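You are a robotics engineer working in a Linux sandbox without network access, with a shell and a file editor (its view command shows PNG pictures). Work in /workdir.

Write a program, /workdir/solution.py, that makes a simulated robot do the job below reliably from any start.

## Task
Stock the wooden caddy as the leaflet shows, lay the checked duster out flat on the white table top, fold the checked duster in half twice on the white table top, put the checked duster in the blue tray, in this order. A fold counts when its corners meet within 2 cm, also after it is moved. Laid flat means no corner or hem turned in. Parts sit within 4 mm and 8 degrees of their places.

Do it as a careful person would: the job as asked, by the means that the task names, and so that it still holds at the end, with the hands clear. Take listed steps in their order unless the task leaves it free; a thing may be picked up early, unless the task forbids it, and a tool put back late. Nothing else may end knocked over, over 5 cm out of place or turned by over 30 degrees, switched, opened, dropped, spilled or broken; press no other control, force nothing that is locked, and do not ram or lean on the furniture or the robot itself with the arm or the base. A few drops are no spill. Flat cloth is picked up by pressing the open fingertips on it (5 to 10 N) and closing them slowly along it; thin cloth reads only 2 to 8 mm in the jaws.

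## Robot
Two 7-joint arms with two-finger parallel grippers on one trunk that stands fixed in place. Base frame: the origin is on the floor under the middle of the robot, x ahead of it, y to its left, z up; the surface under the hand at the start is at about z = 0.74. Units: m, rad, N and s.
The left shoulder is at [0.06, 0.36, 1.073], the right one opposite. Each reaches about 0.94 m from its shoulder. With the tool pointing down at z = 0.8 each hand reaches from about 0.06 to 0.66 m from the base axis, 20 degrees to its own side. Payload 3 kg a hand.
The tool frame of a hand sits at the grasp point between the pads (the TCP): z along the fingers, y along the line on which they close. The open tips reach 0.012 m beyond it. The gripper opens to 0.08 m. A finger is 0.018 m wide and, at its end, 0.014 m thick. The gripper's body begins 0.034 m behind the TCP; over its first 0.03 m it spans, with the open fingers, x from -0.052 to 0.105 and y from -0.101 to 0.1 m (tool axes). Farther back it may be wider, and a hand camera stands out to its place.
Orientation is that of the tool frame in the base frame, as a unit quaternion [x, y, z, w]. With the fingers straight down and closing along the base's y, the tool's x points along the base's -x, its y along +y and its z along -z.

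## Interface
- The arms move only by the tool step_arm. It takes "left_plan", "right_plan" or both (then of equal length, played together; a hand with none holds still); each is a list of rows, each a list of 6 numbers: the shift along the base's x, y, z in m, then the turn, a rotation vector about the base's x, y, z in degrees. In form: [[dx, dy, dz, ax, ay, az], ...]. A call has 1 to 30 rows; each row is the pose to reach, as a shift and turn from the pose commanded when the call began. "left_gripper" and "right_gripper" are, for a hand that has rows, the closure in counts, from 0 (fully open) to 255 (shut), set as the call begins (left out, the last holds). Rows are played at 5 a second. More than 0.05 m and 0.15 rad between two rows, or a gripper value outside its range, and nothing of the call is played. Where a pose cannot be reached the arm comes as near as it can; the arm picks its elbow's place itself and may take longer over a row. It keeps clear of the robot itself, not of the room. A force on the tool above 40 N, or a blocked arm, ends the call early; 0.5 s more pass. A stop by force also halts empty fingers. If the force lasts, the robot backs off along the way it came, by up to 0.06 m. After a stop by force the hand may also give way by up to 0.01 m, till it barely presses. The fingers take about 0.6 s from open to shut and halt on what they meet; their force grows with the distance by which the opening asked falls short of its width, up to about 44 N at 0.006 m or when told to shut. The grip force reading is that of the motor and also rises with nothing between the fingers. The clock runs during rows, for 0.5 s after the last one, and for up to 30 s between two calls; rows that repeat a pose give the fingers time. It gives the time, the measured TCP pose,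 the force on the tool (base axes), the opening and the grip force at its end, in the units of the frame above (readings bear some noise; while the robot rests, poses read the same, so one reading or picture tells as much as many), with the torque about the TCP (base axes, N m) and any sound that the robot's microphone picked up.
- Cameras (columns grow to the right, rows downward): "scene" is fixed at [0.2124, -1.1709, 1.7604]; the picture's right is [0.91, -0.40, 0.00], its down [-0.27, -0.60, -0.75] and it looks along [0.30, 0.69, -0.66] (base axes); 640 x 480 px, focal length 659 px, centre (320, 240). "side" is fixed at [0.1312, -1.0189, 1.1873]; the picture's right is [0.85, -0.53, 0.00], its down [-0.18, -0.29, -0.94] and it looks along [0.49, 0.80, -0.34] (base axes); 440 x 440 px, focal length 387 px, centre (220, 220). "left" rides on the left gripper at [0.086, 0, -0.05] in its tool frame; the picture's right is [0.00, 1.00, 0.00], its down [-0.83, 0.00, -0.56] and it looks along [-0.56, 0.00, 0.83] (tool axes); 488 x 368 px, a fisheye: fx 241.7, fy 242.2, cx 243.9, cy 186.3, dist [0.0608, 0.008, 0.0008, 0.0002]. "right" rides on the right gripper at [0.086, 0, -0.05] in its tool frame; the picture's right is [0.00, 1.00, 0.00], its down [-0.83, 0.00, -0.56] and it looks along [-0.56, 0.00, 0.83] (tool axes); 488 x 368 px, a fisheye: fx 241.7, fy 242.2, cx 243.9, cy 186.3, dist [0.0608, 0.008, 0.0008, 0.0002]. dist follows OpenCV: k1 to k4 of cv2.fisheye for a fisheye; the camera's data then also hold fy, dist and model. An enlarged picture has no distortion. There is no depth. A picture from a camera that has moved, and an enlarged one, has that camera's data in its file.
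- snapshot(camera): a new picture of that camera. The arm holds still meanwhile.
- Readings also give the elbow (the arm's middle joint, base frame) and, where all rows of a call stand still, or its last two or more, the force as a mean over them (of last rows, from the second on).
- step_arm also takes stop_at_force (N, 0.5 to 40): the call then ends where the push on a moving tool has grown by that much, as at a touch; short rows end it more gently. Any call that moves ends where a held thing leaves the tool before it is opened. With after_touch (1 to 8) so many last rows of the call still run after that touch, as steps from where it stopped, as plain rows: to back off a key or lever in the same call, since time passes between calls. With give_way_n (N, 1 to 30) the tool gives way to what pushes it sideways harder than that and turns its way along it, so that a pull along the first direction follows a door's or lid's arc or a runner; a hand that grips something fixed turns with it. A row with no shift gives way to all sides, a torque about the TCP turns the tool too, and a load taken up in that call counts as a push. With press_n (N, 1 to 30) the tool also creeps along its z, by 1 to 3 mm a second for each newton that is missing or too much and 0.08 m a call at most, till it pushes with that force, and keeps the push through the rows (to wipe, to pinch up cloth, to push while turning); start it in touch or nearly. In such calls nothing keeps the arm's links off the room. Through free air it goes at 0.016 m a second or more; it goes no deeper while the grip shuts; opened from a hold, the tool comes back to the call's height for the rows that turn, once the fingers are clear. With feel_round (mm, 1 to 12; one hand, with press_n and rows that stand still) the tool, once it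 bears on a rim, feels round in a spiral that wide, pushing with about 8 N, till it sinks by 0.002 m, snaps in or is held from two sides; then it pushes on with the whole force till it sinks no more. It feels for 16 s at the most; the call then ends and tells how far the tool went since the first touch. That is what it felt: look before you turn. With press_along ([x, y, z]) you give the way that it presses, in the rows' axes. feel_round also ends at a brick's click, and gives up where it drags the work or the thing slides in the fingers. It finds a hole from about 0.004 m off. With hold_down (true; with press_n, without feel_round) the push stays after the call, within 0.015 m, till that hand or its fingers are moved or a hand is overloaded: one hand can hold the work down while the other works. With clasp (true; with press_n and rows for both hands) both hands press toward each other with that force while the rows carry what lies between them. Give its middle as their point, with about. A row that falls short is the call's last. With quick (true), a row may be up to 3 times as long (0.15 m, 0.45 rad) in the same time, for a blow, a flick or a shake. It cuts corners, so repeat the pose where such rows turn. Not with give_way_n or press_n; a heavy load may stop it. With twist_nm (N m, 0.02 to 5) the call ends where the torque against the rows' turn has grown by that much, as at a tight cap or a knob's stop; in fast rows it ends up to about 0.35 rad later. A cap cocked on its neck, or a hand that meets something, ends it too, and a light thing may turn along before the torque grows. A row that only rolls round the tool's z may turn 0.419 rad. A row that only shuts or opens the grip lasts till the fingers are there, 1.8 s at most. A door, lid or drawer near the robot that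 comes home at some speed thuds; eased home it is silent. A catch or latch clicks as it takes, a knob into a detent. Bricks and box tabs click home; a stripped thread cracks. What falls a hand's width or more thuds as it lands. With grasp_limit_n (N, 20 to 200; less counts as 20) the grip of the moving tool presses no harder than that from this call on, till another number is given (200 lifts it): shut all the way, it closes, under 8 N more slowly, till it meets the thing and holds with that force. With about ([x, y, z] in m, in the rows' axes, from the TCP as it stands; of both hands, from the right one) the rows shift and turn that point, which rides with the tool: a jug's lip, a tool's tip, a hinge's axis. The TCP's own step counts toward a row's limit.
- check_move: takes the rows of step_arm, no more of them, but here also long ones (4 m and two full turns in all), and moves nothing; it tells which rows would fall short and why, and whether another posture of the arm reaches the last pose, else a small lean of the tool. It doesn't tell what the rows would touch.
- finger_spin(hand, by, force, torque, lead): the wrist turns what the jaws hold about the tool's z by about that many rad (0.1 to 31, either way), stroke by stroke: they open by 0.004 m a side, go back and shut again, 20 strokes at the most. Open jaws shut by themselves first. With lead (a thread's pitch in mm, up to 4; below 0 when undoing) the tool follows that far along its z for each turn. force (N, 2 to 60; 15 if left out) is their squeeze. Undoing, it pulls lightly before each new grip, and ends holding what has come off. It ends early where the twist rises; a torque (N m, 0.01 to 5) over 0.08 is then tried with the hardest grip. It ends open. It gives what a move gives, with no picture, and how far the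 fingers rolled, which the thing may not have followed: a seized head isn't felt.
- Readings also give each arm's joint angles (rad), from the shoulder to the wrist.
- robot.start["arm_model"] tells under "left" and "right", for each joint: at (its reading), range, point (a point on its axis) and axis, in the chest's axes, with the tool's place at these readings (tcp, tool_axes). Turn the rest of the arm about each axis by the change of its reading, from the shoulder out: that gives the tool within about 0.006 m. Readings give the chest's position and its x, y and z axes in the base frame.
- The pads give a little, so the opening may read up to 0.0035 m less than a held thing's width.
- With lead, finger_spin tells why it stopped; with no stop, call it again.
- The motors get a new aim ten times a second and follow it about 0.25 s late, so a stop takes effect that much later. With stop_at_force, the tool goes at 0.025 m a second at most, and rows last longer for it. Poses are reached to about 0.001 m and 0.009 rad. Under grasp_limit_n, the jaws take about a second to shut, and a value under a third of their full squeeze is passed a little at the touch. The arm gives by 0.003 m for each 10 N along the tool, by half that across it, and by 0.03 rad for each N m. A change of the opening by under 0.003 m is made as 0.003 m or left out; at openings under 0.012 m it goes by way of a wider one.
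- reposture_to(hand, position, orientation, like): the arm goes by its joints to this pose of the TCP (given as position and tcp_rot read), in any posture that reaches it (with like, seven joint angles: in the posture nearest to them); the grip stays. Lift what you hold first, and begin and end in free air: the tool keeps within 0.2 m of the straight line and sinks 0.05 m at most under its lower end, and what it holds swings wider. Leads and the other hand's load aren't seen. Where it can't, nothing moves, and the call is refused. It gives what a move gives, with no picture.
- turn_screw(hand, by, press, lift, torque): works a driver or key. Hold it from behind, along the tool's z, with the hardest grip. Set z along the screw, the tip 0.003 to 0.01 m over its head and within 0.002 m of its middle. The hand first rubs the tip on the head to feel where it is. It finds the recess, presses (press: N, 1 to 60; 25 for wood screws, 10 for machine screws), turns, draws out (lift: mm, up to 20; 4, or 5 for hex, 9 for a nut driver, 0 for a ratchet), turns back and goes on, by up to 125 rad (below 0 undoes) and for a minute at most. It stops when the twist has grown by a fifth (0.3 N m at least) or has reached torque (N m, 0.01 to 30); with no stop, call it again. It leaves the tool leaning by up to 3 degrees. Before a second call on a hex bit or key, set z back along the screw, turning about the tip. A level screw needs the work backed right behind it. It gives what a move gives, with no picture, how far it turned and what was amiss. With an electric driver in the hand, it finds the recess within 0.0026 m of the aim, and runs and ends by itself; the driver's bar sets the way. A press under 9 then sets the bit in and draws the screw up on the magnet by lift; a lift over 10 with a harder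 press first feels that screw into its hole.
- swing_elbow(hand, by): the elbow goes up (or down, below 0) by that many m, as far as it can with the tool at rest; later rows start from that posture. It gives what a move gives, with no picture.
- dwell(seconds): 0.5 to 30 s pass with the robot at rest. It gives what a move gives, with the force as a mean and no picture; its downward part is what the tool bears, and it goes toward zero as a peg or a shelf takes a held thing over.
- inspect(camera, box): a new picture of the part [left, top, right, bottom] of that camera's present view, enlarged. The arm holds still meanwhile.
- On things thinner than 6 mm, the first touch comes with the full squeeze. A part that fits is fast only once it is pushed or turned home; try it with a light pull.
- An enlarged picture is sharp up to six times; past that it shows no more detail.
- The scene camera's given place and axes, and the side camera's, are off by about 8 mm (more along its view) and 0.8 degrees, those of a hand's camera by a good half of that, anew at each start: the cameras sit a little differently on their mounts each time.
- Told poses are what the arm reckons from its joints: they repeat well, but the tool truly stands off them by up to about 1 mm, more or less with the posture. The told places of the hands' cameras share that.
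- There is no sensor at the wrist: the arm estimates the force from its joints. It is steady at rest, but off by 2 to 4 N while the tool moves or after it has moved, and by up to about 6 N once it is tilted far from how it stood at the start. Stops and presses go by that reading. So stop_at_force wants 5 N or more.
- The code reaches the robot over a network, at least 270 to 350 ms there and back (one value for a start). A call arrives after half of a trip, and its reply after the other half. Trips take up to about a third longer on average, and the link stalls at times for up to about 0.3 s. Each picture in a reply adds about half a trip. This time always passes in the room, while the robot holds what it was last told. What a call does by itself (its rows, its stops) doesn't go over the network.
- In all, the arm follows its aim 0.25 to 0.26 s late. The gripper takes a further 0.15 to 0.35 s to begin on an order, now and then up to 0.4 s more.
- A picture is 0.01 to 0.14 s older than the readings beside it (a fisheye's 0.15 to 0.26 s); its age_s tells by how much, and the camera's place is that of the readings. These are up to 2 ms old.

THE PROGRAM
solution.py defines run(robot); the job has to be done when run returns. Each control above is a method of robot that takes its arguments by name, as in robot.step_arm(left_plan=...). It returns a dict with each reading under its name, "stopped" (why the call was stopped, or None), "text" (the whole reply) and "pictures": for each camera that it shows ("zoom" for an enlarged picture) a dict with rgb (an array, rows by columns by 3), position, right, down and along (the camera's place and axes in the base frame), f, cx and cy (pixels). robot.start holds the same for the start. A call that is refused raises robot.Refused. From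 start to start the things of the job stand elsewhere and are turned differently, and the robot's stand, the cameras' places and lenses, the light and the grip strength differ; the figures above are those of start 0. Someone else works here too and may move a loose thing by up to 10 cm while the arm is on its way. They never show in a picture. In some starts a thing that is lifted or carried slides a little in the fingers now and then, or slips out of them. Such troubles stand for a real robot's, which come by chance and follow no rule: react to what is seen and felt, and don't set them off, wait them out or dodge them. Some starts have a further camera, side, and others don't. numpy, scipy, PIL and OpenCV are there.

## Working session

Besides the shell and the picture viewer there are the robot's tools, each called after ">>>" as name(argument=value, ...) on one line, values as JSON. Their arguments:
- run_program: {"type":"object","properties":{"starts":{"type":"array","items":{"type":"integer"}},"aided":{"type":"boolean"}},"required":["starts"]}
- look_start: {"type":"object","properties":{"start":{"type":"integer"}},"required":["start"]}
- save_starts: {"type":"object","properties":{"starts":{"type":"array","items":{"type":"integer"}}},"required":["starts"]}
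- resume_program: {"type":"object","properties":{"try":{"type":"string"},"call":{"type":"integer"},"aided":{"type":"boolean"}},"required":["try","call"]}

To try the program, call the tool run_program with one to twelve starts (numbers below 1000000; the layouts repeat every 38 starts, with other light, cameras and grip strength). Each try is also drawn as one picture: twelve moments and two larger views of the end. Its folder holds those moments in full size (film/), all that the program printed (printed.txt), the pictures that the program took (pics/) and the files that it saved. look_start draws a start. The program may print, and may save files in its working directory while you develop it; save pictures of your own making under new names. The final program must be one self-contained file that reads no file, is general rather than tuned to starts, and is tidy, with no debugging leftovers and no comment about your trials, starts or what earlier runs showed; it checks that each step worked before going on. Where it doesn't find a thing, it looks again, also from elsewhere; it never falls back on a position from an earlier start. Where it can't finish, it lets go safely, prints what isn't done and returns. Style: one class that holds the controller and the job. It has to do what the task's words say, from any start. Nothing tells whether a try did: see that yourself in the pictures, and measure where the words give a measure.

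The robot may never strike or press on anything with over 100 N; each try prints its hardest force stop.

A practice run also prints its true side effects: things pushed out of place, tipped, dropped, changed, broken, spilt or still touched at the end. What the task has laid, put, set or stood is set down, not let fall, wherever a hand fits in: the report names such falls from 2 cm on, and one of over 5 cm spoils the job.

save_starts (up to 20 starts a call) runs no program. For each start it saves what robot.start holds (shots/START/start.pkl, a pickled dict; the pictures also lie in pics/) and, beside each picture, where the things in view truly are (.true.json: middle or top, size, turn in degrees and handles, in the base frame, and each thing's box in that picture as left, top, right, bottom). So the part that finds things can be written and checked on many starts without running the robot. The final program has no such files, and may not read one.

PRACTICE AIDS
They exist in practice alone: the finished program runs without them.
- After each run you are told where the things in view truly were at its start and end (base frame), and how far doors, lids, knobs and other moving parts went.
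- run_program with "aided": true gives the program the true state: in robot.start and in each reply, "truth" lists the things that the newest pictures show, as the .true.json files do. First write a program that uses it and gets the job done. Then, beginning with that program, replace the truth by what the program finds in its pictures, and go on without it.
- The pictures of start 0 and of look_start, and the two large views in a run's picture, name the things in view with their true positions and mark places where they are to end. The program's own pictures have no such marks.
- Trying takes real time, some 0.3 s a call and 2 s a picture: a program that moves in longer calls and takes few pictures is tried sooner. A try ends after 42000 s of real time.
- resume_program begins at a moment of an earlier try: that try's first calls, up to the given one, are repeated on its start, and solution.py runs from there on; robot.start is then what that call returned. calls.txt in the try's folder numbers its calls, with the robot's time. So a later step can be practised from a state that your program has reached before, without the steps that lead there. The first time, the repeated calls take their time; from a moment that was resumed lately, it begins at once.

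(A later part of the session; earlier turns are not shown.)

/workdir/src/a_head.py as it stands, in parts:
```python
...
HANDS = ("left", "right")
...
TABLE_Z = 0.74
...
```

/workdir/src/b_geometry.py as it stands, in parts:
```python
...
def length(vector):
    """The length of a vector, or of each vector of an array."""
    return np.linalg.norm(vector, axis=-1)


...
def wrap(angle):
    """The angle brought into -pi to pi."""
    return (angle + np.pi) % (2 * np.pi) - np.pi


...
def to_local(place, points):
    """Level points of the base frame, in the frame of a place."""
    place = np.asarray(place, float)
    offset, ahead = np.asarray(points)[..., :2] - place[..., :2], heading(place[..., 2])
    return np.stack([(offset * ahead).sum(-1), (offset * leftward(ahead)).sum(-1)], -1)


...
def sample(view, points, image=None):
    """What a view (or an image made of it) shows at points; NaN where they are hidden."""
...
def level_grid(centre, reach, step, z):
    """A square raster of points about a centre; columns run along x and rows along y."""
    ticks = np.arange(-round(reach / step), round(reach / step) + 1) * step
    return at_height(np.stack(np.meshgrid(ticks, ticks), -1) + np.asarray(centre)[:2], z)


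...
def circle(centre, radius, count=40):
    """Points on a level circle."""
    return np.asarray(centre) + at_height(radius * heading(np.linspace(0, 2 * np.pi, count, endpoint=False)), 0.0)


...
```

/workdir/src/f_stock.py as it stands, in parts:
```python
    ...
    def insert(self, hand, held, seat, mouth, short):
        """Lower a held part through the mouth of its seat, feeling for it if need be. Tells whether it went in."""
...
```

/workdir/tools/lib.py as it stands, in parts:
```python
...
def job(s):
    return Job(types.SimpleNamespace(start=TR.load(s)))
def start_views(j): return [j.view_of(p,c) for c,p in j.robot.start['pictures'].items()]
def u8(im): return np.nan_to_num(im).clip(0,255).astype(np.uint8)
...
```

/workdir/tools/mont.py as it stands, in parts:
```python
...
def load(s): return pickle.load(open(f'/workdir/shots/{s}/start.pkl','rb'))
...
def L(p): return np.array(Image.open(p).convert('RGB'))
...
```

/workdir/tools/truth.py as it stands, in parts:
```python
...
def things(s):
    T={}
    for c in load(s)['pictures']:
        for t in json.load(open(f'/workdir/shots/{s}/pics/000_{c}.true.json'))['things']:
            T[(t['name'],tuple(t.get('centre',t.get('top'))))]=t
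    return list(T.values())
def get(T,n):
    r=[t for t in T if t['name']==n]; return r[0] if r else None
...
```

```bash
cd /workdir && cat dev/hook.py dev/c9.py dev/c11.py dev/r4.py tools/build.sh tools/last.sh tools/states.py tools/dry.py tools/lib.py
```

```text
import sys, time, pickle, traceback
def setup(robot):
    sys.stdout=open('log.txt','w',buffering=1); np.set_printoptions(precision=4,suppress=True,linewidth=200)
    job=Job(robot); job.t0=time.time(); job.ncall=0; job.truth={}
    order=job.order
    def logged(control,**a):
        r=order(control,**a); job.ncall+=1
        for t in r.get('truth') or []:
            o=job.truth.get(t['name']); job.truth[t['name']]=t
            if o and 'centre' in t and 'tape' not in t['name'] and length(np.subtract(o['centre'],t['centre']))>0.012 and max(o['centre'][2],t['centre'][2])<(0.8 if 'leaf' not in t['name'] else 2): print('  MOVED',t['name'],o['centre'],t['centre'],o.get('yaw'),t.get('yaw'),'tilt',t.get('tilt'))
        if r.get('truth'): job.truths=r['truth']
        H=[h for h in HANDS if h+'_plan' in a or a.get('hand')==h]
        print('#%d %.1f/%.0f'%(job.ncall,job.readings['t'],time.time()-job.t0),control[:4],a.get('camera',''),*[f"{h[0]} n{len(a.get(h+'_plan',[]))} p{job.readings[h+'_position']} f{job.readings[h+'_contact_force']} w{job.opening(h)}" for h in H],
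              'dq %.2f'%np.abs(job.joints(a['hand'])-a['like']).max() if 'like' in a else '',*[k for k in a if k in('press_n','stop_at_force','feel_round')],r.get('stopped') or '')
        return r
    job.order=logged
    def note_held(view,held,step):
        c=transform(view['tool']@held,[0,0,step.shape.height/2]); T=[t for t in getattr(job,'truths',[]) if step.shape.name in t['name'] and step.colour in t['name']]
        if T:
            t=min(T,key=lambda t:length(t['centre']-c)); d=(t['centre']-c)@(view['tool']@held)[:3,:3]
            if length(d)>0.003 or t['tilt']>3:
                print('  SLID',d*1000,t['tilt']); job.saved.setdefault('slid',[]).append((view,held,step[0],step[1][0],t))
    def note_trouble(step):
        job.order('snapshot',camera='scene')
        print('  TRUTH',[(t['centre'],t['tilt']) for t in getattr(job,'truths',[]) if step.shape.name in t['name'] and step.colour in t['name']])
    def note_stray(views,step,spot):
        T=[t for t in getattr(job,'truths',[]) if step.shape.name in t['name'] and step.colour in t['name']]
        print('  STRAY TRUTH',[(t['centre'],t['tilt']) for t in T]); job.nstray=getattr(job,'nstray',0)+1
        dump('stray%d'%job.nstray,dict(views=views,step=STOCK.index(step),spot=spot,truth=T,state=state(job),wide=getattr(job,'wide',None)))
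    spots=job.stray_spots
    def stray_spots(views,colour): job.wide=views; return spots(views,colour)
    job.stray_spots=stray_spots
    job.note_stray=note_stray; job.note_held=note_held; job.note_trouble=note_trouble
    return job
def pack(x):
    if isinstance(x,dict): return {k:(v.astype(np.float16) if k in('image','whole') else pack(v)) for k,v in x.items()}
    if isinstance(x,(list,tuple)): return [pack(v) for v in x]
    return x
def dump(name,x): pickle.dump(pack(x),open(name+'.pkl','wb'))
def state(j):
    d={k:getattr(j,k,None) for k in ('table','tray','leaflet','caddy','heap','mount','gains','rest','arms')}
    d['loose']=[(p.colour,p.shape.name,p.spot,p.axis) for p in j.loose]; d['seated']=[STOCK.index(p) for p in j.seated]; return d
def restore(j,d):
    SH={s.name:s for s in (SPOOL,POT,ROLL)}
    for k,v in d.items(): setattr(j,k,v)
    j.loose=[Part(c,SH[n],np.array(s),np.array(a)) for c,n,s,a in d['loose']]; j.seated=[STOCK[i] for i in d['seated']]
def resume(robot):
    import base64
    st=robot.start
    if 'left_position' not in st: st=dict(st,**robot.dwell(seconds=0.5))
    S=pickle.loads(base64.b64decode(STATES)); key=min(S,key=lambda k:np.abs(np.r_[st['left_position'],st['right_position']]-k).sum())
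    Job.arm_model=lambda s,h:S[key]['arms'][h]
    class R:
        start=st
        def __getattr__(s,k): return getattr(robot,k)
    job=setup(R()); restore(job,S[key]); return job
def duster(job,cam='scene'):
    job.order('snapshot',camera=cam); d=job.truth['checked duster']; print('   duster',d['own_corners'],d['top_z'],d['lies_open']); return np.array(d['own_corners'])
def spread(C): return length(C[:,None]-C).max()
def layers(job,yaw,tag):
    job.order('snapshot',camera='scene'); d=job.truth['checked duster']; D=np.array(d['own_corners']); R=np.c_[to_local([*D.mean(0)[:2],yaw],D),D[:,2]-D[:,2].mean()]
    print('  L',tag,np.round(R*1000).astype(int).tolist(),'adj',np.round(length(D-np.roll(D,-1,0))*1000),'max %.0f'%(1000*spread(D)),d['top_z'],d['lies_open']); return D
def run(robot):
    job=resume(robot)
    def pics(b=[144,118,344,318]):
        for h in HANDS: job.order('inspect',camera=h,box=b)
    try:
        D=duster(job); a,b=(D[0,:2]+D[3,:2])/2,(D[1,:2]+D[2,:2])/2; w=0.204; yaw=bearing(b-a); hang=length(a-b)/2; inset=0.02; op=0.07; z0=TABLE_Z+PINCH_Z
        hold=np.array([*to_base([*(a+b)/2,yaw],[0,-w/2]),yaw]); edge=np.array([*to_base(job.table,[-0.352,-0.06]),job.table[2]])
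        def row(x,z,e=edge): return [*to_base(e,[x,0,e[2]]),z]
        rows=np.array([[*hold,z0+0.004],row(0,z0+hang+0.01,hold),row(-0.05,z0+hang+0.01),row(-0.05,z0+0.03),row(0.0,z0+0.012),row(hang+0.02,z0+0.012)])
        plan=job.plan_pinches(HANDS,[np.c_[to_base(rows[:,:3],[0,s*(w/2-inset)]),rows[:,2]+np.pi/2,rows[:,3]] for s in (1,-1)],op)
        layers(job,hold[2],'before')
        print('pinch',job.pinch(plan,op,10,0.0015)); layers(job,hold[2],'pinched')
        job.move({hand: way["path"][2:5] for hand, way in plan.items()}, 0.02, settle=4); layers(job,edge[2],'hang'); pics()
        job.move({hand: way["path"][5:7] for hand, way in plan.items()}, 0.015); layers(job,edge[2],'laid'); pics()
        job.set_jaws(plan,0.024); layers(job,edge[2],'opened'); d=heading(edge[2])
        job.move({h:[shifted(job.aim[h],0.006),shifted(job.aim[h],0.006,0.05*d)] for h in plan},0.01); layers(job,edge[2],'swept'); pics()
        job.move({h:[shifted(job.aim[h],0.06),shifted(job.aim[h],0.08,-0.1*d)] for h in plan},0.025); layers(job,edge[2],'free'); pics([114,58,374,318]); print('edge',edge)
    except Exception: traceback.print_exc(file=sys.stdout)
    dump('state',state(job))
def drag_tray(job,goal):
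    h='right'; z=TABLE_Z+TRAY_HEIGHT-0.008; was,job.tray=job.tray,None
    for k in (2,0,1,3):
        way=heading(k*np.pi/2); p=way*(TRAY_HALF-0.002); rows=np.array([was,goal])
        plan=job.plan_pinches([h],[np.c_[to_base(rows,p),rows[:,2]+(k+1)*np.pi/2,[z,z]]],0.04)
        if plan: break
    job.take_up(plan); P=plan[h]['path']; job.move({h:P[:2]},0.02,opening=0.04); job.set_jaws([h],0.0,grasp_limit_n=200); print('tray',k,job.opening(h))
    job.move({h:P[2:3]},0.02); job.let_go([h],0.04); job.tray=goal
    job.order('snapshot',camera='scene'); print(goal,job.truth['tray'])
def run(robot):
    job=resume(robot); job.tray=np.array([0.722,-0.339,np.radians(17)])
    def pics(b=[114,88,374,348]):
        for h in HANDS: job.order('inspect',camera=h,box=b)
    try:
        D=duster(job); w=0.204; yaw=job.table[2]; op=0.076; m=0.056; z0=TABLE_Z+PINCH_Z; hang=0.155-m-op/2; inset=0.02
        drag_tray(job,np.array([*to_base(job.table,[-0.352+0.16,-0.31]),yaw]))
        mid=to_base([*D.mean(0)[:2],yaw],[0.0775,-w/2])
        hold=np.array([*to_base([*mid,yaw],[0.0775-m,0]),yaw]); ey=job.tray[2]
        end=np.array([*to_base([*job.tray[:2],ey],[-0.145,0]),ey])
        def row(x,z,e=end): return [*to_base(e,[x,0,e[2]]),z]
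        rows=np.array([[*hold,z0+0.005],row(-0.3*hang,z0+0.8*hang,hold),row(-0.5*hang,z0+hang+0.055,hold),row(-0.04,z0+hang+0.055),row(-0.04,z0+hang+0.01),row(0,z0+hang+0.005),row(0.04,z0+0.04),row(0.09,z0+0.03),row(0.13,z0+0.028),row(0.19,z0+0.028),row(0.172,z0+0.011)])
        plan=job.plan_pinches(HANDS,[np.c_[to_base(rows[:,:3],[0,s*(w/2-inset)]),rows[:,2]+np.pi/2,rows[:,3]] for s in (1,-1)],op)
        go=lambda a,b,s,**k: job.move({hand: way["path"][a:b] for hand, way in plan.items()}, s, **k)
        layers(job,hold[2],'before')
        print('pinch',job.pinch(plan,op,12,0.0015),[job.opening(h) for h in HANDS]); layers(job,hold[2],'pinched'); pics()
        go(2,6,0.02,settle=2); layers(job,ey,'hang'); pics(); print([job.opening(h) for h in HANDS])
        go(6,11,0.015); layers(job,ey,'laid'); pics()
        go(11,12,0.008); pics(); job.bear_down(HANDS,op,12); layers(job,ey,'opened'); pics()
        job.move({h:[shifted(job.aim[h],0.08)] for h in HANDS},0.025); layers(job,ey,'free'); pics([84,28,404,348])
    except Exception: traceback.print_exc(file=sys.stdout)
    dump('state',state(job))
def run(robot):
    job=setup(robot)
    try:
        job.get_bearings(); print(job.table,job.leaflet,job.caddy,job.heap,job.marks)
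        n=int(abs(job.robot.start['left_position'][0])*1e4)
        lay=[3,[4,5,6][n%3],[0,1,2,8][n%4]]
        for k,step in enumerate(STOCK):
            print('=====',step[0],step[1][0]); job.marks=[]
            if k in lay:
                try:
                    part=job.locate(step,None)
                    for lean in (-0.7,-0.8,-0.6,0.7,0.8):
                        held=np.linalg.inv(tool_pose([0,0,part.shape.grip],0.0,(lean,0.0)))
                        pk=job.plan_handling('left',held,[part],SPINS,without=part)
                        if pk and job.plan_laying('left',held,step):
                            print('LAY',lean); held=job.pick_part(part,pk,held,True); job.set_down('left',held,step,job.plan_laying); p=job.loose.pop()
                            job.set_jaws(['left'],0.08); job.locate(step,p.spot); break
                except RuntimeError: traceback.print_exc(file=sys.stdout); job.load['left']=np.empty((0,4))
            job.stock_part(step)
        print('STOCKED',job.ncall)
    except Exception: traceback.print_exc(file=sys.stdout)
    dump('state',state(job)); dump('slid',job.saved.get('slid'))
#!/bin/bash
cd /workdir; cat src/[a-y]_*.py "$@" > solution.py; python3 -c "import ast;ast.parse(open('solution.py').read())"
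#!/bin/bash
cd /workdir; r=$(ls -d runs/* | tail -1); echo $r; grep -v "${3:-snap\|insp}" $r/log.txt | cut -c1-200; tail -1 $r/calls.txt; python3 tools/sq.py ${1:-4} ${2:-320} $(ls $r/pics/*zoom*.png | tail -${4:-24})
# usage: states.py item...   item = truth:34 | runs/xxx   -> dev/states.py
import re,base64
exec(open('/workdir/tools/lib.py').read())
S={}
for a in sys.argv[1:]:
    if a.startswith('truth:'): S[(0,)*6]=state(truth_job(int(a[6:])))
    else:
        a,_,n=a.partition('@'); log=open(a+'/log.txt').read()
        if n: log=log[:log.find('\n#%d '%(int(n)+1))]
        key=sum((eval((re.findall(' %s n\\d+ p(\\[.*?\\])'%h,log) or ['[0,0,0]'])[-1]) for h in 'lr'),[])
        S[tuple(key)]=pickle.load(open(a+'/state.pkl','rb'))
open('/workdir/dev/states.py','w').write('STATES=%r\n'%base64.b64encode(pickle.dumps(S)))
exec(open('/workdir/tools/lib.py').read())
exec(open(sys.argv[1]).read())
J=truth_job(34); J.truth={'tray':0}; J.robot.inspect=lambda **k:{}
resume=lambda r:J; duster=lambda j,**k:np.array(eval(sys.argv[2])); layers=lambda j,y,t:print('L',t) or duster(j); dump=lambda *a:None
run(None)
import sys,glob,types,pickle,time; sys.path.insert(0,'/workdir/tools')
import numpy as np, cv2
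import truth as TR
from mont import grid as montage, L
np.set_printoptions(precision=4,suppress=True,linewidth=170)
exec(''.join(open(f).read() for f in sorted(glob.glob('/workdir/src/[a-y]_*.py'))))
def job(s):
    return Job(types.SimpleNamespace(start=TR.load(s)))
def start_views(j): return [j.view_of(p,c) for c,p in j.robot.start['pictures'].items()]
def u8(im): return np.nan_to_num(im).clip(0,255).astype(np.uint8)
def topshow(im): return np.ascontiguousarray(u8(im).swapaxes(0,1)[::-1,::-1])
def unpack(x):
    if isinstance(x,dict): return {k:(v.astype(np.float32) if k in('image','whole') else unpack(v)) for k,v in x.items()}
    if isinstance(x,(list,tuple)): return [unpack(v) for v in x]
    return x
def undump(p): return unpack(pickle.load(open(p,'rb')))
class Fake:
    """kinematic stand-in for the robot"""
    class Refused(Exception): pass
    def __init__(s,n): s.start=TR.load(n); s.job=None; s.n=0
    def put(s,h,q):
        T=s.job.flange(h,q[None])[0]; return {h+'_position':T[:3,3],h+'_tcp_rot':Rotation.from_matrix(T[:3,:3]).as_quat(),h+'_joint angles':q,'stopped':None,'text':''}
    def reposture_to(s,hand,like,**k): s.n+=1; return s.put(hand,np.array(like))
    def snapshot(s,camera): return {'pictures':{camera:s.start['pictures'][camera]}}
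    def step_arm(s,**a):
        r={}
        for h in HANDS:
            if h+'_plan' in a:
                q=s.job.joints(h)[None]; T=s.job.aim[h]
                for row in a[h+'_plan']:
                    q,ok=s.job.solve(h,q,rigid(Rotation.from_rotvec(row[3:],degrees=True).as_matrix()@T[:3,:3],T[:3,3]+row[:3])[None],3)
                r.update(s.put(h,q[0]))
                if h+'_gripper' in a: r[h+'_gripper_width']=max(0.003,0.08*(1-a[h+'_gripper']/255))
        return r
def fake(n):
    r=Fake(n); r.job=Job(r); return r.job

def recal(j,S,more=()):
    for h in HANDS:
        V,c=S[h]; j.mount[h]=np.eye(4)
        for v in V: j.remount(v)
        j.fit_mount(h,V,j.track_features(V,c))
    for v in [*S['survey'],*more]: j.remount(v)

def truth_job(s):
    j=fake(s); T=TR.things(s); V=start_views(j)
    def pl(n):
        t=TR.get(T,n); return np.array([*t.get('centre',t.get('top'))[:2],np.radians(t['yaw']+90)])
    j.table=pl('white table top'); j.tray=pl('tray'); j.find_leaflet(V)
    for h in HANDS: j.park(h)
    j.caddy=pl('wooden caddy')
    for t in T:
        for sh in (SPOOL,POT,ROLL):
            if sh.name in t['name']: j.loose.append(Part(t['name'].split()[0],sh,at_height(t['centre'],TABLE_Z)))
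    j.T=T
    return j
exec(open('/workdir/dev/hook.py').read())
```

View /workdir/start0/pics/000_scene.png

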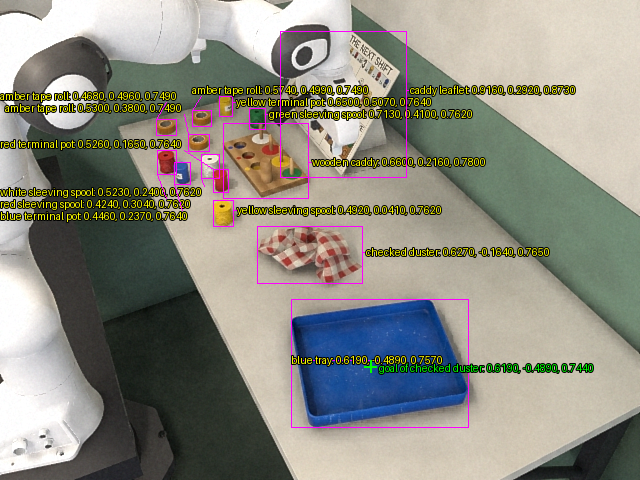

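```bash
cd /workdir && sed -n 228,256p src/e_parts.py; sed -n 1,14p src/f_stock.py; cat tools/truth.py tools/mont.py tools/sq.py; ls runs | tail -50 | tr '\n' ' '; ls shots | tr '\n' ' '; cat dev/r3.py; python3 - <<'E'
import sys; sys.path.insert(0,'tools')
import truth as TR
for s in (0,3,34):
    print(TR.get(TR.things(s),'checked duster'))
E
```

```text
        axes = [(0, 0, 1), (0, 0, -1), *circle([0, 0, 0], 1, 12), *circle([0, 0, 1], 1, 6), *circle([0, 0, -1], 1, 6)]
        guesses = np.hstack([np.tile(spot, (len(axes), 1)), 0.03 * unit(axes)])
        for spread in np.geomspace(0.008, 0.0003, 30):
            trials = guesses[:, None] + spread * chance.normal(size=(len(guesses), 20, 6)) * (np.arange(20) > 0)[:, None]
            marks = likeness(np.concatenate(trials)).reshape(len(guesses), -1)
            order = np.argsort(-marks.max(1))[:max(len(guesses) - 1, 4)]
            guesses = trials[order, marks.argmax(1)[order]]
        part = parts(guesses[0])
        print("  stray", middle_of(part), part.axis, marks.max(1)[order])
        if marks.max() < 0.65 or hull_of(part, 0.0)[:, 2].min() < TABLE_Z - 0.008:
            return None
        return flipped(part) if step.shape.bore and part.axis[2] < 0 else part

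    def examine(self, step, spot):
        """Look closely from several sides at a stray part about a spot. Gives it as it lies, or None."""
        outward, views = bearing(spot[:2]), []
        for turn, slant in ((0.0, 0.15), (-1.1, 0.7), (0.9, 0.7)):
            view = self.look_at(spot, 0.21, yaw=outward + turn, slant=slant)
            if view is not None:
                views.append(self.enlarge(view, spot, 0.06))
        self.note_stray(views, step, spot)
        part = self.fit_stray(views, step, spot) if len(views) > 1 else None
        if part is None or hull_of(part, 0.0)[:, 2].min() > TABLE_Z + 0.0035 or 0.15 < abs(part.axis[2]) < 0.98:
            return part
        axis = unit(part.axis * ([0, 0, 1] if abs(part.axis[2]) > 0.5 else [1, 1, 0]))
        middle = at_height(middle_of(part), TABLE_Z + (part.shape.height / 2 if axis[2] else part.shape.radius))
        return part._replace(spot=middle - axis * part.shape.height / 2, axis=axis)

    # ------------------------------------------------------------ stocking the caddy

    def plan_handling(self, hand, held, parts, spins, without=None, gaps=(0.0,)):
        """Plan the way straight down from carrying height to where a part rests as one of parts.

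        held is the part's pose in the tool frame, spins are the turns about its axis to choose from.
        Where the hand does not fit, the way may end short by one of gaps.
        """
        choices = []
        for part in parts:
            lift = max(CARRY_Z - hull_of(part, 0.0)[:, 2].min(), 0.05)
            for spin, short in grid(spins, gaps):
                low = pose_of(part) @ upright((0, 0, 0), spin) @ np.linalg.inv(held)
                if low[2, 2] < -0.5:
import json,pickle,numpy as np
def load(s): return pickle.load(open(f'/workdir/shots/{s}/start.pkl','rb'))
def things(s):
    T={}
    for c in load(s)['pictures']:
        for t in json.load(open(f'/workdir/shots/{s}/pics/000_{c}.true.json'))['things']:
            T[(t['name'],tuple(t.get('centre',t.get('top'))))]=t
    return list(T.values())
def get(T,n):
    r=[t for t in T if t['name']==n]; return r[0] if r else None
def tframe(T):
    t=get(T,'white table top'); a=np.radians(t['yaw']+90)
    R=np.array([[np.cos(a),-np.sin(a),0],[np.sin(a),np.cos(a),0],[0,0,1]])
    return np.array([*t['top'][:2],0]),R
import pickle,numpy as np,cv2,sys
from PIL import Image
def load(s): return pickle.load(open(f'/workdir/shots/{s}/start.pkl','rb'))
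def grid(ims,cols,path,labels=None):
    h=max(i.shape[0] for i in ims); w=max(i.shape[1] for i in ims)
    rows=(len(ims)+cols-1)//cols
    out=np.zeros((rows*h,cols*w,3),np.uint8)
    for k,i in enumerate(ims):
        i=np.ascontiguousarray(i)
        if i.ndim==2: i=np.dstack([i]*3)
        i=i.astype(np.uint8).copy()
        if labels: cv2.putText(i,str(labels[k]),(4,16),0,0.55,(255,0,255),2)
        out[k//cols*h:k//cols*h+i.shape[0],k%cols*w:k%cols*w+i.shape[1]]=i
    Image.fromarray(out).save(path)
def L(p): return np.array(Image.open(p).convert('RGB'))
import json
def cam(path):
    c=json.load(open(path[:-4]+'.json'))
    c={k:(np.array(v) if isinstance(v,list) else v) for k,v in c.items()}; c['rgb']=L(path); return c
import sys,os; sys.path.insert(0,'/workdir/tools')
from mont import *
cols,size=int(sys.argv[1]),int(sys.argv[2]); ims=[]
for f in sys.argv[3:]:
    i=L(f); b=os.path.basename(f)
    i=i[60:340,90:370] if 'side' in b else i[40:440,120:520] if 'scene' in b else i[::-1,::-1]
    if i.shape[1]>i.shape[0]: m=(i.shape[1]-i.shape[0])//2; i=i[:,m:-m]
    ims.append(cv2.resize(i,(size,size),interpolation=cv2.INTER_AREA))
grid(ims,cols,'/workdir/view/a.png',[os.path.basename(f)[:-4] for f in sys.argv[3:]])
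017_start18 017_start27 017_start35 017_start9 018_start0 018_start149 018_start18 019_start0 019_start18 019_start6 020_start0 020_start1 020_start2 020_start3 020_start4 020_start5 020_start6 020_start7 020_start8 020_start9 021_start1 021_start2 021_start7 021_start8 022_start1 022_start2 022_start7 022_start8 023_start0 023_start12 023_start18 023_start3 023_start33 023_start6 024_start34 025_start34 026_start34 027_start34 028_start34 029_start34 030_start34 031_start34 032_start34 033_start34 034_start34 035_start34 036_start34 037_start34 038_start34 039_start34 0 1 10 11 12 13 14 15 16 17 18 19 2 20 21 22 23 24 25 26 27 28 29 3 30 31 32 33 34 35 36 37 4 5 6 7 8 9 def run(robot):
    job=setup(robot)
    try:
        job.get_bearings(); print(job.table,job.leaflet,job.caddy,job.marks)
        for step in STOCK:
            print('=====',step[0],step[1][0]); job.marks=[]
            print('RESULT',job.stock_part(step))
        job.saved['end']=job.look_at(job.caddy[:2],0.25)
    except Exception: traceback.print_exc(file=sys.stdout)
    dump("state",state(job)); dump("slid",job.saved.get("slid")); return
    job.saved.update(table=job.table,caddy=job.caddy,tray=job.tray,leaflet=job.leaflet); dump('saved',job.saved)
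{'name': 'checked duster', 'centre': [0.627, -0.164, 0.765], 'corners': [[0.72, -0.239, 0.741], [0.549, -0.064, 0.743], [0.524, -0.099, 0.748], [0.636, -0.257, 0.745]], 'top_z': 0.811, 'own_corners': [[0.549, -0.064, 0.743], [0.617, -0.151, 0.741], [0.72, -0.239, 0.741], [0.623, -0.098, 0.775]], 'lies_open': 0.17, 'box': [168, 225, 253, 261]}
{'name': 'checked duster', 'centre': [0.78, -0.117, 0.768], 'corners': [[0.893, -0.146, 0.741], [0.848, -0.078, 0.753], [0.665, -0.076, 0.752], [0.732, -0.177, 0.773]], 'top_z': 0.829, 'own_corners': [[0.665, -0.076, 0.752], [0.767, -0.114, 0.741], [0.893, -0.146, 0.741], [0.738, -0.144, 0.782]], 'lies_open': 0.15, 'box': [184, 216, 251, 252]}
{'name': 'checked duster', 'centre': [0.631, 0.011, 0.766], 'corners': [[0.735, -0.083, 0.751], [0.636, 0.079, 0.799], [0.51, 0.058, 0.741], [0.664, -0.111, 0.764]], 'top_z': 0.833, 'own_corners': [[0.51, 0.058, 0.741], [0.594, 0.01, 0.741], [0.739, -0.057, 0.741], [0.566, -0.049, 0.743]], 'lies_open': 0.21, 'box': [174, 223, 263, 271]}
```

```bash
cd /workdir && ls runs | tr '\n' ' ' | cut -c1-1200; echo; ls runs/014_start34/pics runs/024_start34/pics | tr '\n' ' '; cat runs/024_start34/calls.txt | sed -n 1,75p | cut -c1-80 | awk '{printf "%s; ", $0}'
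```

```text
003_start0 004_start0 005_start20 005_start5 006_start1 006_start14 006_start21 006_start4 006_start7 006_start8 007_start35 007_start9 008_start13 009_start13 009_start2 009_start21 009_start34 010_start34 011_start34 012_start34 013_start34 014_start34 015_start34 016_start34 017_start0 017_start10 017_start18 017_start27 017_start35 017_start9 018_start0 018_start149 018_start18 019_start0 019_start18 019_start6 020_start0 020_start1 020_start2 020_start3 020_start4 020_start5 020_start6 020_start7 020_start8 020_start9 021_start1 021_start2 021_start7 021_start8 022_start1 022_start2 022_start7 022_start8 023_start0 023_start12 023_start18 023_start3 023_start33 023_start6 024_start34 025_start34 026_start34 027_start34 028_start34 029_start34 030_start34 031_start34 032_start34 033_start34 034_start34 035_start34 036_start34 037_start34 038_start34 039_start34 

runs/014_start34/pics: 081_right.json 081_right.png 083_scene.json 083_scene.png 089_scene.json 089_scene.png 092_scene.json 092_scene.png 093_right.json 093_right.png 100_zoom.json 100_zoom.png 102_scene.json 102_scene.png 103_zoom.json 103_zoom.png 104_side.json 104_side.png 106_zoom.json 106_zoom.png 107_scene.json 107_scene.png 109_zoom.json 109_zoom.png 111_scene.json 111_scene.png 112_right.json 112_right.png  runs/024_start34/pics: 090_right.json 090_right.png 095_scene.json 095_scene.png 104_zoom.json 104_zoom.png 105_zoom.json 105_zoom.png 107_side.json 107_side.png 114_left.json 114_left.png 115_scene.json 115_scene.png 122_zoom.json 122_zoom.png 123_zoom.json 123_zoom.png 126_side.json 126_side.png 134_left.json 134_left.png 135_scene.json 135_scene.png 1 1.7 s step_arm; 2 3.1 s step_arm; 3 4.8 s step_arm; 4 6.2 s step_arm; 5 10.0 s step_arm; 6 10.4 s snapshot; 7 14.4 s step_arm; 8 14.8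 s snapshot; 9 18.2 s step_arm; 10 18.5 s snapshot; 11 20.4 s step_arm; 12 22.0 s step_arm; 13 23.7 s step_arm; 14 25.4 s step_arm; 15 29.3 s step_arm; 16 29.6 s snapshot; 17 30.2 s snapshot; 18 30.7 s snapshot; 19 34.3 s step_arm; 20 34.8 s snapshot; 21 35.2 s snapshot; 22 35.8 s snapshot; 23 37.2 s step_arm; 24 38.6 s step_arm; 25 41.1 s step_arm; 26 41.4 s snapshot; 27 42.0 s snapshot; 28 43.5 s dwell; 29 43.9 s snapshot; 30 47.3 s step_arm; 31 49.6 s step_arm; 32 55.4 s step_arm; 33 56.9 s step_arm; 34 60.8 s step_arm; 35 61.2 s snapshot; 36 61.8 s snapshot; 37 66.9 s step_arm; 38 67.3 s snapshot; 39 67.9 s snapshot; 40 69.9 s step_arm; 41 74.9 s step_arm; 42 75.3 s snapshot; 43 75.8 s snapshot; 44 77.3 s dwell; 45 77.7 s snapshot; 46 79.8 s step_arm; 47 82.7 s step_arm; 48 84.2 s step_arm; 49 90.2 s step_arm; 50 93.6 s step_arm; 51 94.0 s snapshot; 52 94.5 s snapshot; 53 99.1 s step_arm; 54 99.4 s snapshot; 55 99.9 s snapshot; 56 101.5 s step_arm; 57 103.2 s step_arm; 58 106.4 s step_arm; 59 106.7 s snapshot; 60 107.2 s snapshot; 61 108.8 s dwell; 62 109.1 s snapshot; 63 111.7 s step_arm; 64 115.5 s step_arm; 65 117.0 s step_arm; 66 119.2 s step_arm; 67 119.5 s snapshot; 68 121.1 s step_arm; 69 124.6 s step_arm; 70 125.0 s snapshot; 71 125.5 s snapshot; 72 127.8 s reposture_to; 73 131.9 s reposture_to; 74 135.6 s reposture_to; 75 136.0 s snapshot; 
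```

```bash
cd /workdir && cat tools/layouts.py; python3 - <<'E'
exec(open('/workdir/tools/lib.py').read())
S=pickle.load(open('/tmp/layouts.pkl','rb'))
print(type(S))
for s in range(38):
    d=S[s]; T=d['table']; loc=lambda p:to_local(T,np.array(p))+[0.352,0]
    du=TR.get(TR.things(s),'checked duster')
    print(s,'yaw %3.0f'%np.degrees(T[2]),'base',np.round(loc([0,0]),2),'caddy',np.round(loc(d['caddy']),2),'%3.0f'%np.degrees(wrap(d['caddy'][2]-T[2])),'dust',np.round(loc(du['centre']),2),'tray',np.round(loc(d['tray']),2),'%3.0f'%np.degrees(d['tray'][2]-T[2]),'leaf',np.round(loc(d['leaflet']),2) if d['leaflet'] is not None else None)
E
```

```text
import sys; sys.path.insert(0,'/workdir/tools')
from truth import *; from mont import grid; import cv2
def rect(c,size,yaw):
    a=np.radians(yaw); u=np.array([np.cos(a),np.sin(a)]); v=np.array([-u[1],u[0]])
    return np.array([np.array(c[:2])+i*u*size[0]/2+j*v*size[1]/2 for i,j in ((1,1),(1,-1),(-1,-1),(-1,1))])
S=130
def px(P): P=np.array(P); return np.round(np.stack([(1.0-P[...,1])*S,(1.25-P[...,0])*S],-1)).astype(np.int32)
def draw(s):
    T=things(s); im=np.full((int(1.3*S),2*S,3),90,np.uint8)
    t=get(T,'white table top'); cv2.fillPoly(im,[px(rect(t['top'],t['size'],t['yaw']))],(230,230,230))
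    for n,c in (('wooden caddy',(170,120,40)),('blue tray',(0,60,220)),('caddy leaflet',(150,150,110))):
        t=get(T,n)
        if t: cv2.fillPoly(im,[px(rect(t['centre'],t['size'],t['yaw']))],c)
    for y in (.36,-.36): cv2.circle(im,tuple(px([.06,y]).tolist()),int(.8*S),(0,160,0)); cv2.circle(im,tuple(px([.06,y]).tolist()),3,(0,0,0),-1)
    d=get(T,'checked duster')
    if d: cv2.circle(im,tuple(px(d['centre'][:2]).tolist()),5,(220,0,0),-1)
    return im
if __name__=='__main__': grid([draw(s) for s in range(38)],7,'/workdir/view/b.png',list(range(38)))
<class 'dict'>
0 yaw   2 base [-0.37  0.12] caddy [0.3  0.32]   2 dust [ 0.25 -0.06] tray [ 0.23 -0.39] -16 leaf [0.53 0.42]
1 yaw -10 base [-0.39 -0.  ] caddy [0.31 0.36] 176 dust [ 0.31 -0.02] tray [ 0.33 -0.42]  13 leaf [0.5  0.39]
2 yaw  12 base [-0.44  0.05] caddy [0.3  0.41]   0 dust [0.26 0.04] tray [ 0.24 -0.38]   9 leaf [0.48 0.36]
3 yaw   4 base [-0.44  0.13] caddy [0.35 0.37]   9 dust [ 0.33 -0.04] tray [ 0.21 -0.39]  30 leaf [0.53 0.43]
4 yaw   2 base [-0.41  0.1 ] caddy [0.3  0.36]  11 dust [ 0.26 -0.04] tray [ 0.31 -0.43]  -2 leaf [0.45 0.35]
5 yaw   7 base [-0.35  0.09] caddy [0.29 0.39]   1 dust [ 0.19 -0.05] tray [ 0.28 -0.39]  24 leaf [0.47 0.41]
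6 yaw -11 base [-0.39  0.02] caddy [0.35 0.41] -13 dust [ 0.25 -0.08] tray [ 0.22 -0.34]  10 leaf [0.52 0.45]
7 yaw  -2 base [-0.36  0.11] caddy [0.29 0.37]   4 dust [ 0.3  -0.03] tray [ 0.21 -0.37] -14 leaf [0.47 0.41]
8 yaw  -3 base [-0.48  0.  ] caddy [0.33 0.42]   5 dust [ 0.21 -0.04] tray [ 0.31 -0.46]  18 leaf [0.5  0.42]
9 yaw -10 base [-0.37 -0.14] caddy [0.3  0.41]   0 dust [ 0.3  -0.05] tray [ 0.33 -0.42] -28 leaf [0.53 0.39]
10 yaw -33 base [-0.44  0.04] caddy [0.31 0.41] -11 dust [0.32 0.01] tray [ 0.32 -0.43]  13 leaf [0.47 0.38]
11 yaw -11 base [-0.42  0.03] caddy [0.3 0.4]  -1 dust [ 0.28 -0.01] tray [ 0.22 -0.42] -11 leaf [0.51 0.35]
12 yaw  -8 base [-0.38  0.01] caddy [0.35 0.34]  -6 dust [ 0.29 -0.01] tray [ 0.2  -0.28]   7 leaf [0.51 0.38]
13 yaw  13 base [-0.38  0.07] caddy [0.36 0.39]   3 dust [ 0.23 -0.04] tray [ 0.33 -0.38]   1 leaf [0.46 0.44]
14 yaw -13 base [-0.37  0.03] caddy [0.35 0.42]   2 dust [ 0.3  -0.05] tray [ 0.32 -0.46]   9 leaf [0.46 0.39]
15 yaw  -3 base [-0.45 -0.  ] caddy [0.31 0.32]   5 dust [ 0.3  -0.05] tray [ 0.24 -0.32]   1 leaf [0.5  0.33]
16 yaw -14 base [-0.33  0.02] caddy [0.3  0.42] -179 dust [ 0.22 -0.07] tray [ 0.25 -0.35]  -2 leaf [0.48 0.42]
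17 yaw   5 base [-0.39  0.09] caddy [0.33 0.35]  10 dust [0.2 0. ] tray [ 0.3  -0.35] -19 leaf [0.48 0.43]
18 yaw   4 base [-0.32  0.01] caddy [0.28 0.28] 175 dust [0.28 0.03] tray [ 0.28 -0.39] -14 leaf [0.5  0.39]
19 yaw  12 base [-0.39  0.12] caddy [0.31 0.27]   8 dust [0.3  0.01] tray [ 0.27 -0.41]  18 leaf [0.49 0.43]
20 yaw   3 base [-0.31  0.06] caddy [0.31 0.36]   5 dust [ 0.22 -0.05] tray [ 0.21 -0.32]  11 leaf [0.49 0.41]
21 yaw  -3 base [-0.39 -0.01] caddy [0.28 0.35] 177 dust [ 0.24 -0.1 ] tray [ 0.32 -0.35] -22 leaf [0.45 0.38]
22 yaw  -6 base [-0.42  0.02] caddy [0.36 0.4 ]   5 dust [ 0.34 -0.04] tray [ 0.24 -0.41]  18 leaf [0.52 0.41]
23 yaw  -7 base [-0.3   0.07] caddy [0.35 0.34] 175 dust [ 0.33 -0.07] tray [ 0.22 -0.44]  25 leaf [0.51 0.33]
24 yaw -11 base [-0.33  0.04] caddy [0.36 0.42]  -3 dust [ 0.3  -0.01] tray [ 0.33 -0.29]  12 leaf [0.5  0.44]
25 yaw -15 base [-0.37 -0.03] caddy [0.29 0.45]   3 dust [ 0.24 -0.1 ] tray [ 0.3  -0.36] -29 leaf [0.51 0.4 ]
26 yaw  -7 base [-0.34 -0.26] caddy [0.37 0.39]   2 dust [ 0.25 -0.03] tray [ 0.26 -0.27]  -8 leaf [0.47 0.42]
27 yaw  12 base [-0.4  -0.11] caddy [0.31 0.41] -14 dust [0.26 0.02] tray [ 0.33 -0.33] -21 leaf [0.5  0.39]
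28 yaw  -4 base [-0.45  0.05] caddy [0.33 0.34]  -1 dust [ 0.29 -0.05] tray [ 0.2  -0.32]   9 leaf [0.49 0.38]
29 yaw  -4 base [-0.32  0.13] caddy [0.32 0.3 ] 157 dust [ 0.27 -0.08] tray [ 0.27 -0.33]  10 leaf [0.53 0.45]
30 yaw  -9 base [-0.37  0.1 ] caddy [0.31 0.41]   0 dust [ 0.24 -0.05] tray [ 0.3  -0.31] -30 leaf [0.48 0.47]
31 yaw  -5 base [-0.31  0.07] caddy [0.32 0.35]   6 dust [ 0.25 -0.02] tray [ 0.22 -0.37]  -9 leaf [0.47 0.34]
32 yaw   4 base [-0.39  0.04] caddy [0.28 0.45]   0 dust [0.27 0.  ] tray [ 0.27 -0.3 ] -18 leaf [0.47 0.39]
33 yaw   0 base [-0.48  0.07] caddy [0.32 0.29]  -1 dust [ 0.29 -0.01] tray [ 0.23 -0.29]   6 leaf [0.46 0.44]
34 yaw  13 base [-0.35  0.04] caddy [0.33 0.39]  -7 dust [ 0.27 -0.09] tray [ 0.28 -0.45]   5 leaf [0.51 0.45]
35 yaw  12 base [-0.4  0.1] caddy [0.31 0.3 ] -175 dust [ 0.26 -0.09] tray [ 0.21 -0.42] -17 leaf [0.52 0.41]
36 yaw  12 base [-0.33 -0.04] caddy [0.3  0.43]  -2 dust [ 0.22 -0.03] tray [ 0.24 -0.32] -25 leaf [0.47 0.43]
37 yaw   0 base [-0.43  0.12] caddy [0.36 0.26]  -1 dust [0.28 0.01] tray [ 0.2  -0.42]  24 leaf [0.47 0.38]
```

```bash
cd /workdir && ls runs/01[0-3]_start34/pics | tr '\n' ' '; python3 - <<'E'
exec(open('/workdir/tools/lib.py').read())
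fs=['runs/014_start34/pics/081_right.png','runs/014_start34/pics/100_zoom.png','runs/024_start34/pics/104_zoom.png','runs/024_start34/pics/122_zoom.png']
montage([cv2.resize(L(f),(560,int(560*L(f).shape[0]/L(f).shape[1]))) for f in fs],2,'view/a.png',[f[-13:] for f in fs])
E
```

```text
runs/011_start34/pics: 035_left.json 035_left.png 037_scene.json 037_scene.png 040_scene.json 040_scene.png 043_zoom.json 043_zoom.png 047_zoom.json 047_zoom.png 049_zoom.json 049_zoom.png 050_scene.json 050_scene.png 054_zoom.json 054_zoom.png 055_scene.json 055_scene.png 058_zoom.json 058_zoom.png 061_zoom.json 061_zoom.png 063_zoom.json 063_zoom.png 064_scene.json 064_scene.png 068_zoom.json 068_zoom.png 069_scene.json 069_scene.png 073_zoom.json 073_zoom.png 075_zoom.json 075_zoom.png 077_zoom.json 077_zoom.png 078_scene.json 078_scene.png 082_zoom.json 082_zoom.png 083_scene.json 083_scene.png 087_zoom.json 087_zoom.png 090_zoom.json 090_zoom.png 092_zoom.json 092_zoom.png 093_scene.json 093_scene.png 097_zoom.json 097_zoom.png 098_scene.json 098_scene.png  runs/012_start34/pics: 036_left.json 036_left.png 038_scene.json 038_scene.png 047_scene.json 047_scene.png 048_side.json 048_side.png 051_scene.json 051_scene.png 052_side.json 052_side.png 056_scene.json 056_scene.png 057_right.json 057_right.png  runs/013_start34/pics: 058_right.json 058_right.png 060_scene.json 060_scene.png 068_scene.json 068_scene.png 069_side.json 069_side.png 072_scene.json 072_scene.png 073_side.json 073_side.png 078_scene.json 078_scene.png 079_right.json 079_right.png 
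```

View /workdir/view/a.png

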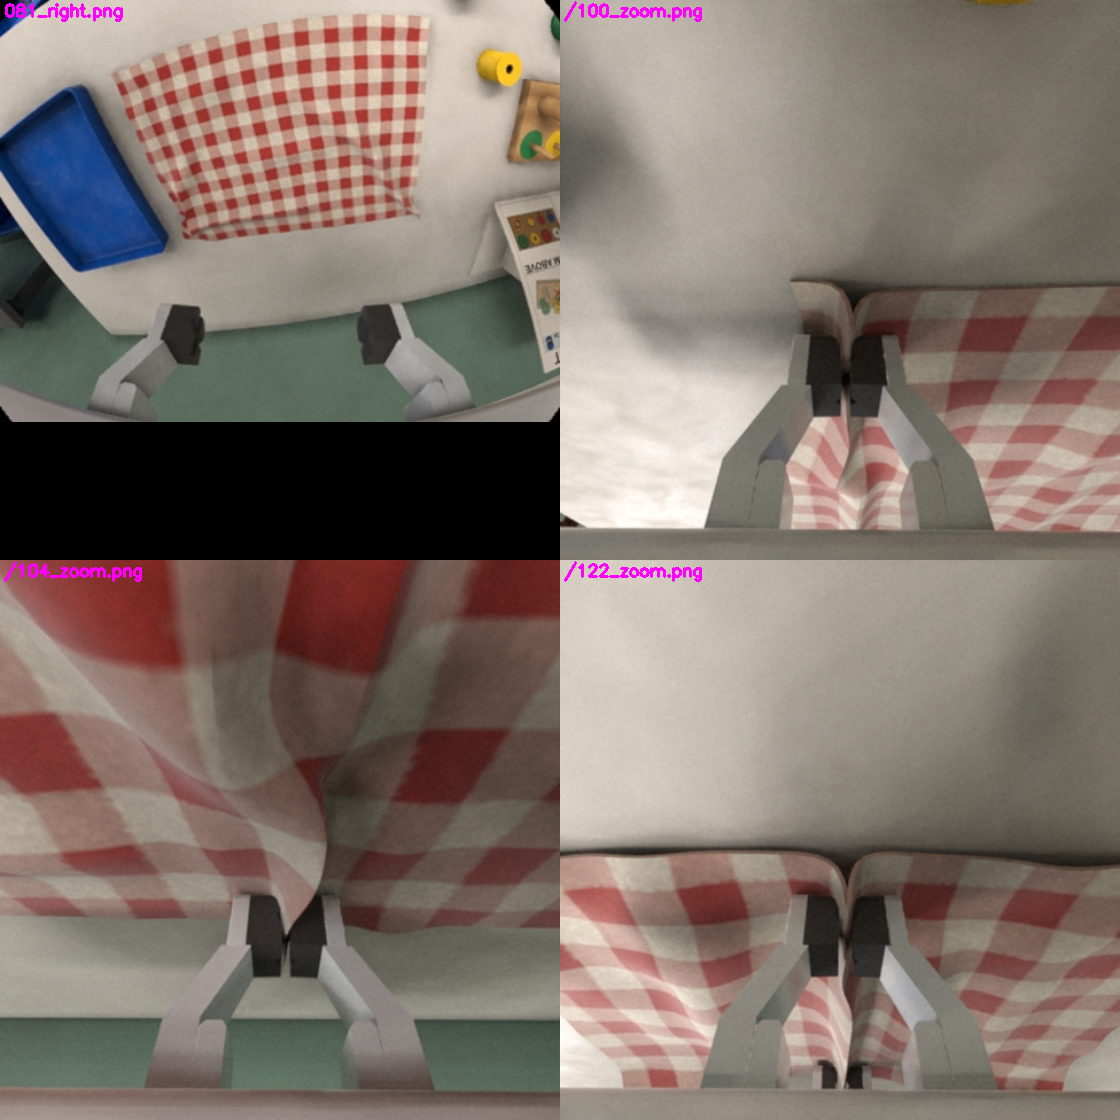

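```bash
cd /workdir && cat > /tmp/t1.py <<'E'
exec(open('/workdir/tools/lib.py').read())
ims=[];lab=[]
for s in range(0,38,2):
    j=job(s); V=[v for v in start_views(j) if v['camera'] in HANDS]; du=TR.get(TR.things(s),'checked duster'); c=np.array(du['centre'])
    R=level_grid(c,0.16,0.0016,TABLE_Z+0.005)
    P=[sample(v,R) for v in V]; k=np.argmin([length(v['frame'][:2,3]-c[:2])+np.isnan(p).mean() for v,p in zip(V,P)]); p=P[k]
    if np.isnan(p).mean()>0.25: continue
    lg=np.log(p+8); w=lg[...,0]-lg[...,2]; w=cv2.GaussianBlur(np.nan_to_num(w-np.nanmedian(w)),(0,0),1.0)
    a=u8(p).copy()
    for q in du['own_corners']: cv2.circle(a,tuple(np.int32((np.array(q[:2])-R[0,0,:2])/0.0016).tolist()),2,(0,255,0),-1)
    ims+=[a,np.clip(64+w*1200,0,255)]; lab+=[s,'']
montage(ims[:24],6,'view/a.png',lab[:24])
E
python3 /tmp/t1.py; python3 -c "
from PIL import Image; import json
print(Image.open('/workdir/runs/024_start34/pics/104_zoom.png').size, open('/workdir/runs/024_start34/pics/104_zoom.json').read()[:600])"
```

```text
(488, 488) {"position": [0.711, 0.0341, 0.7881], "right": [-0.1686, 0.9857, -0.0059], "down": [0.6862, 0.1217, 0.7171], "along": [0.7076, 0.1168, -0.6969], "f": 267.7, "cx": 243.6, "cy": 202.1, "age_s": 0.205}
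```

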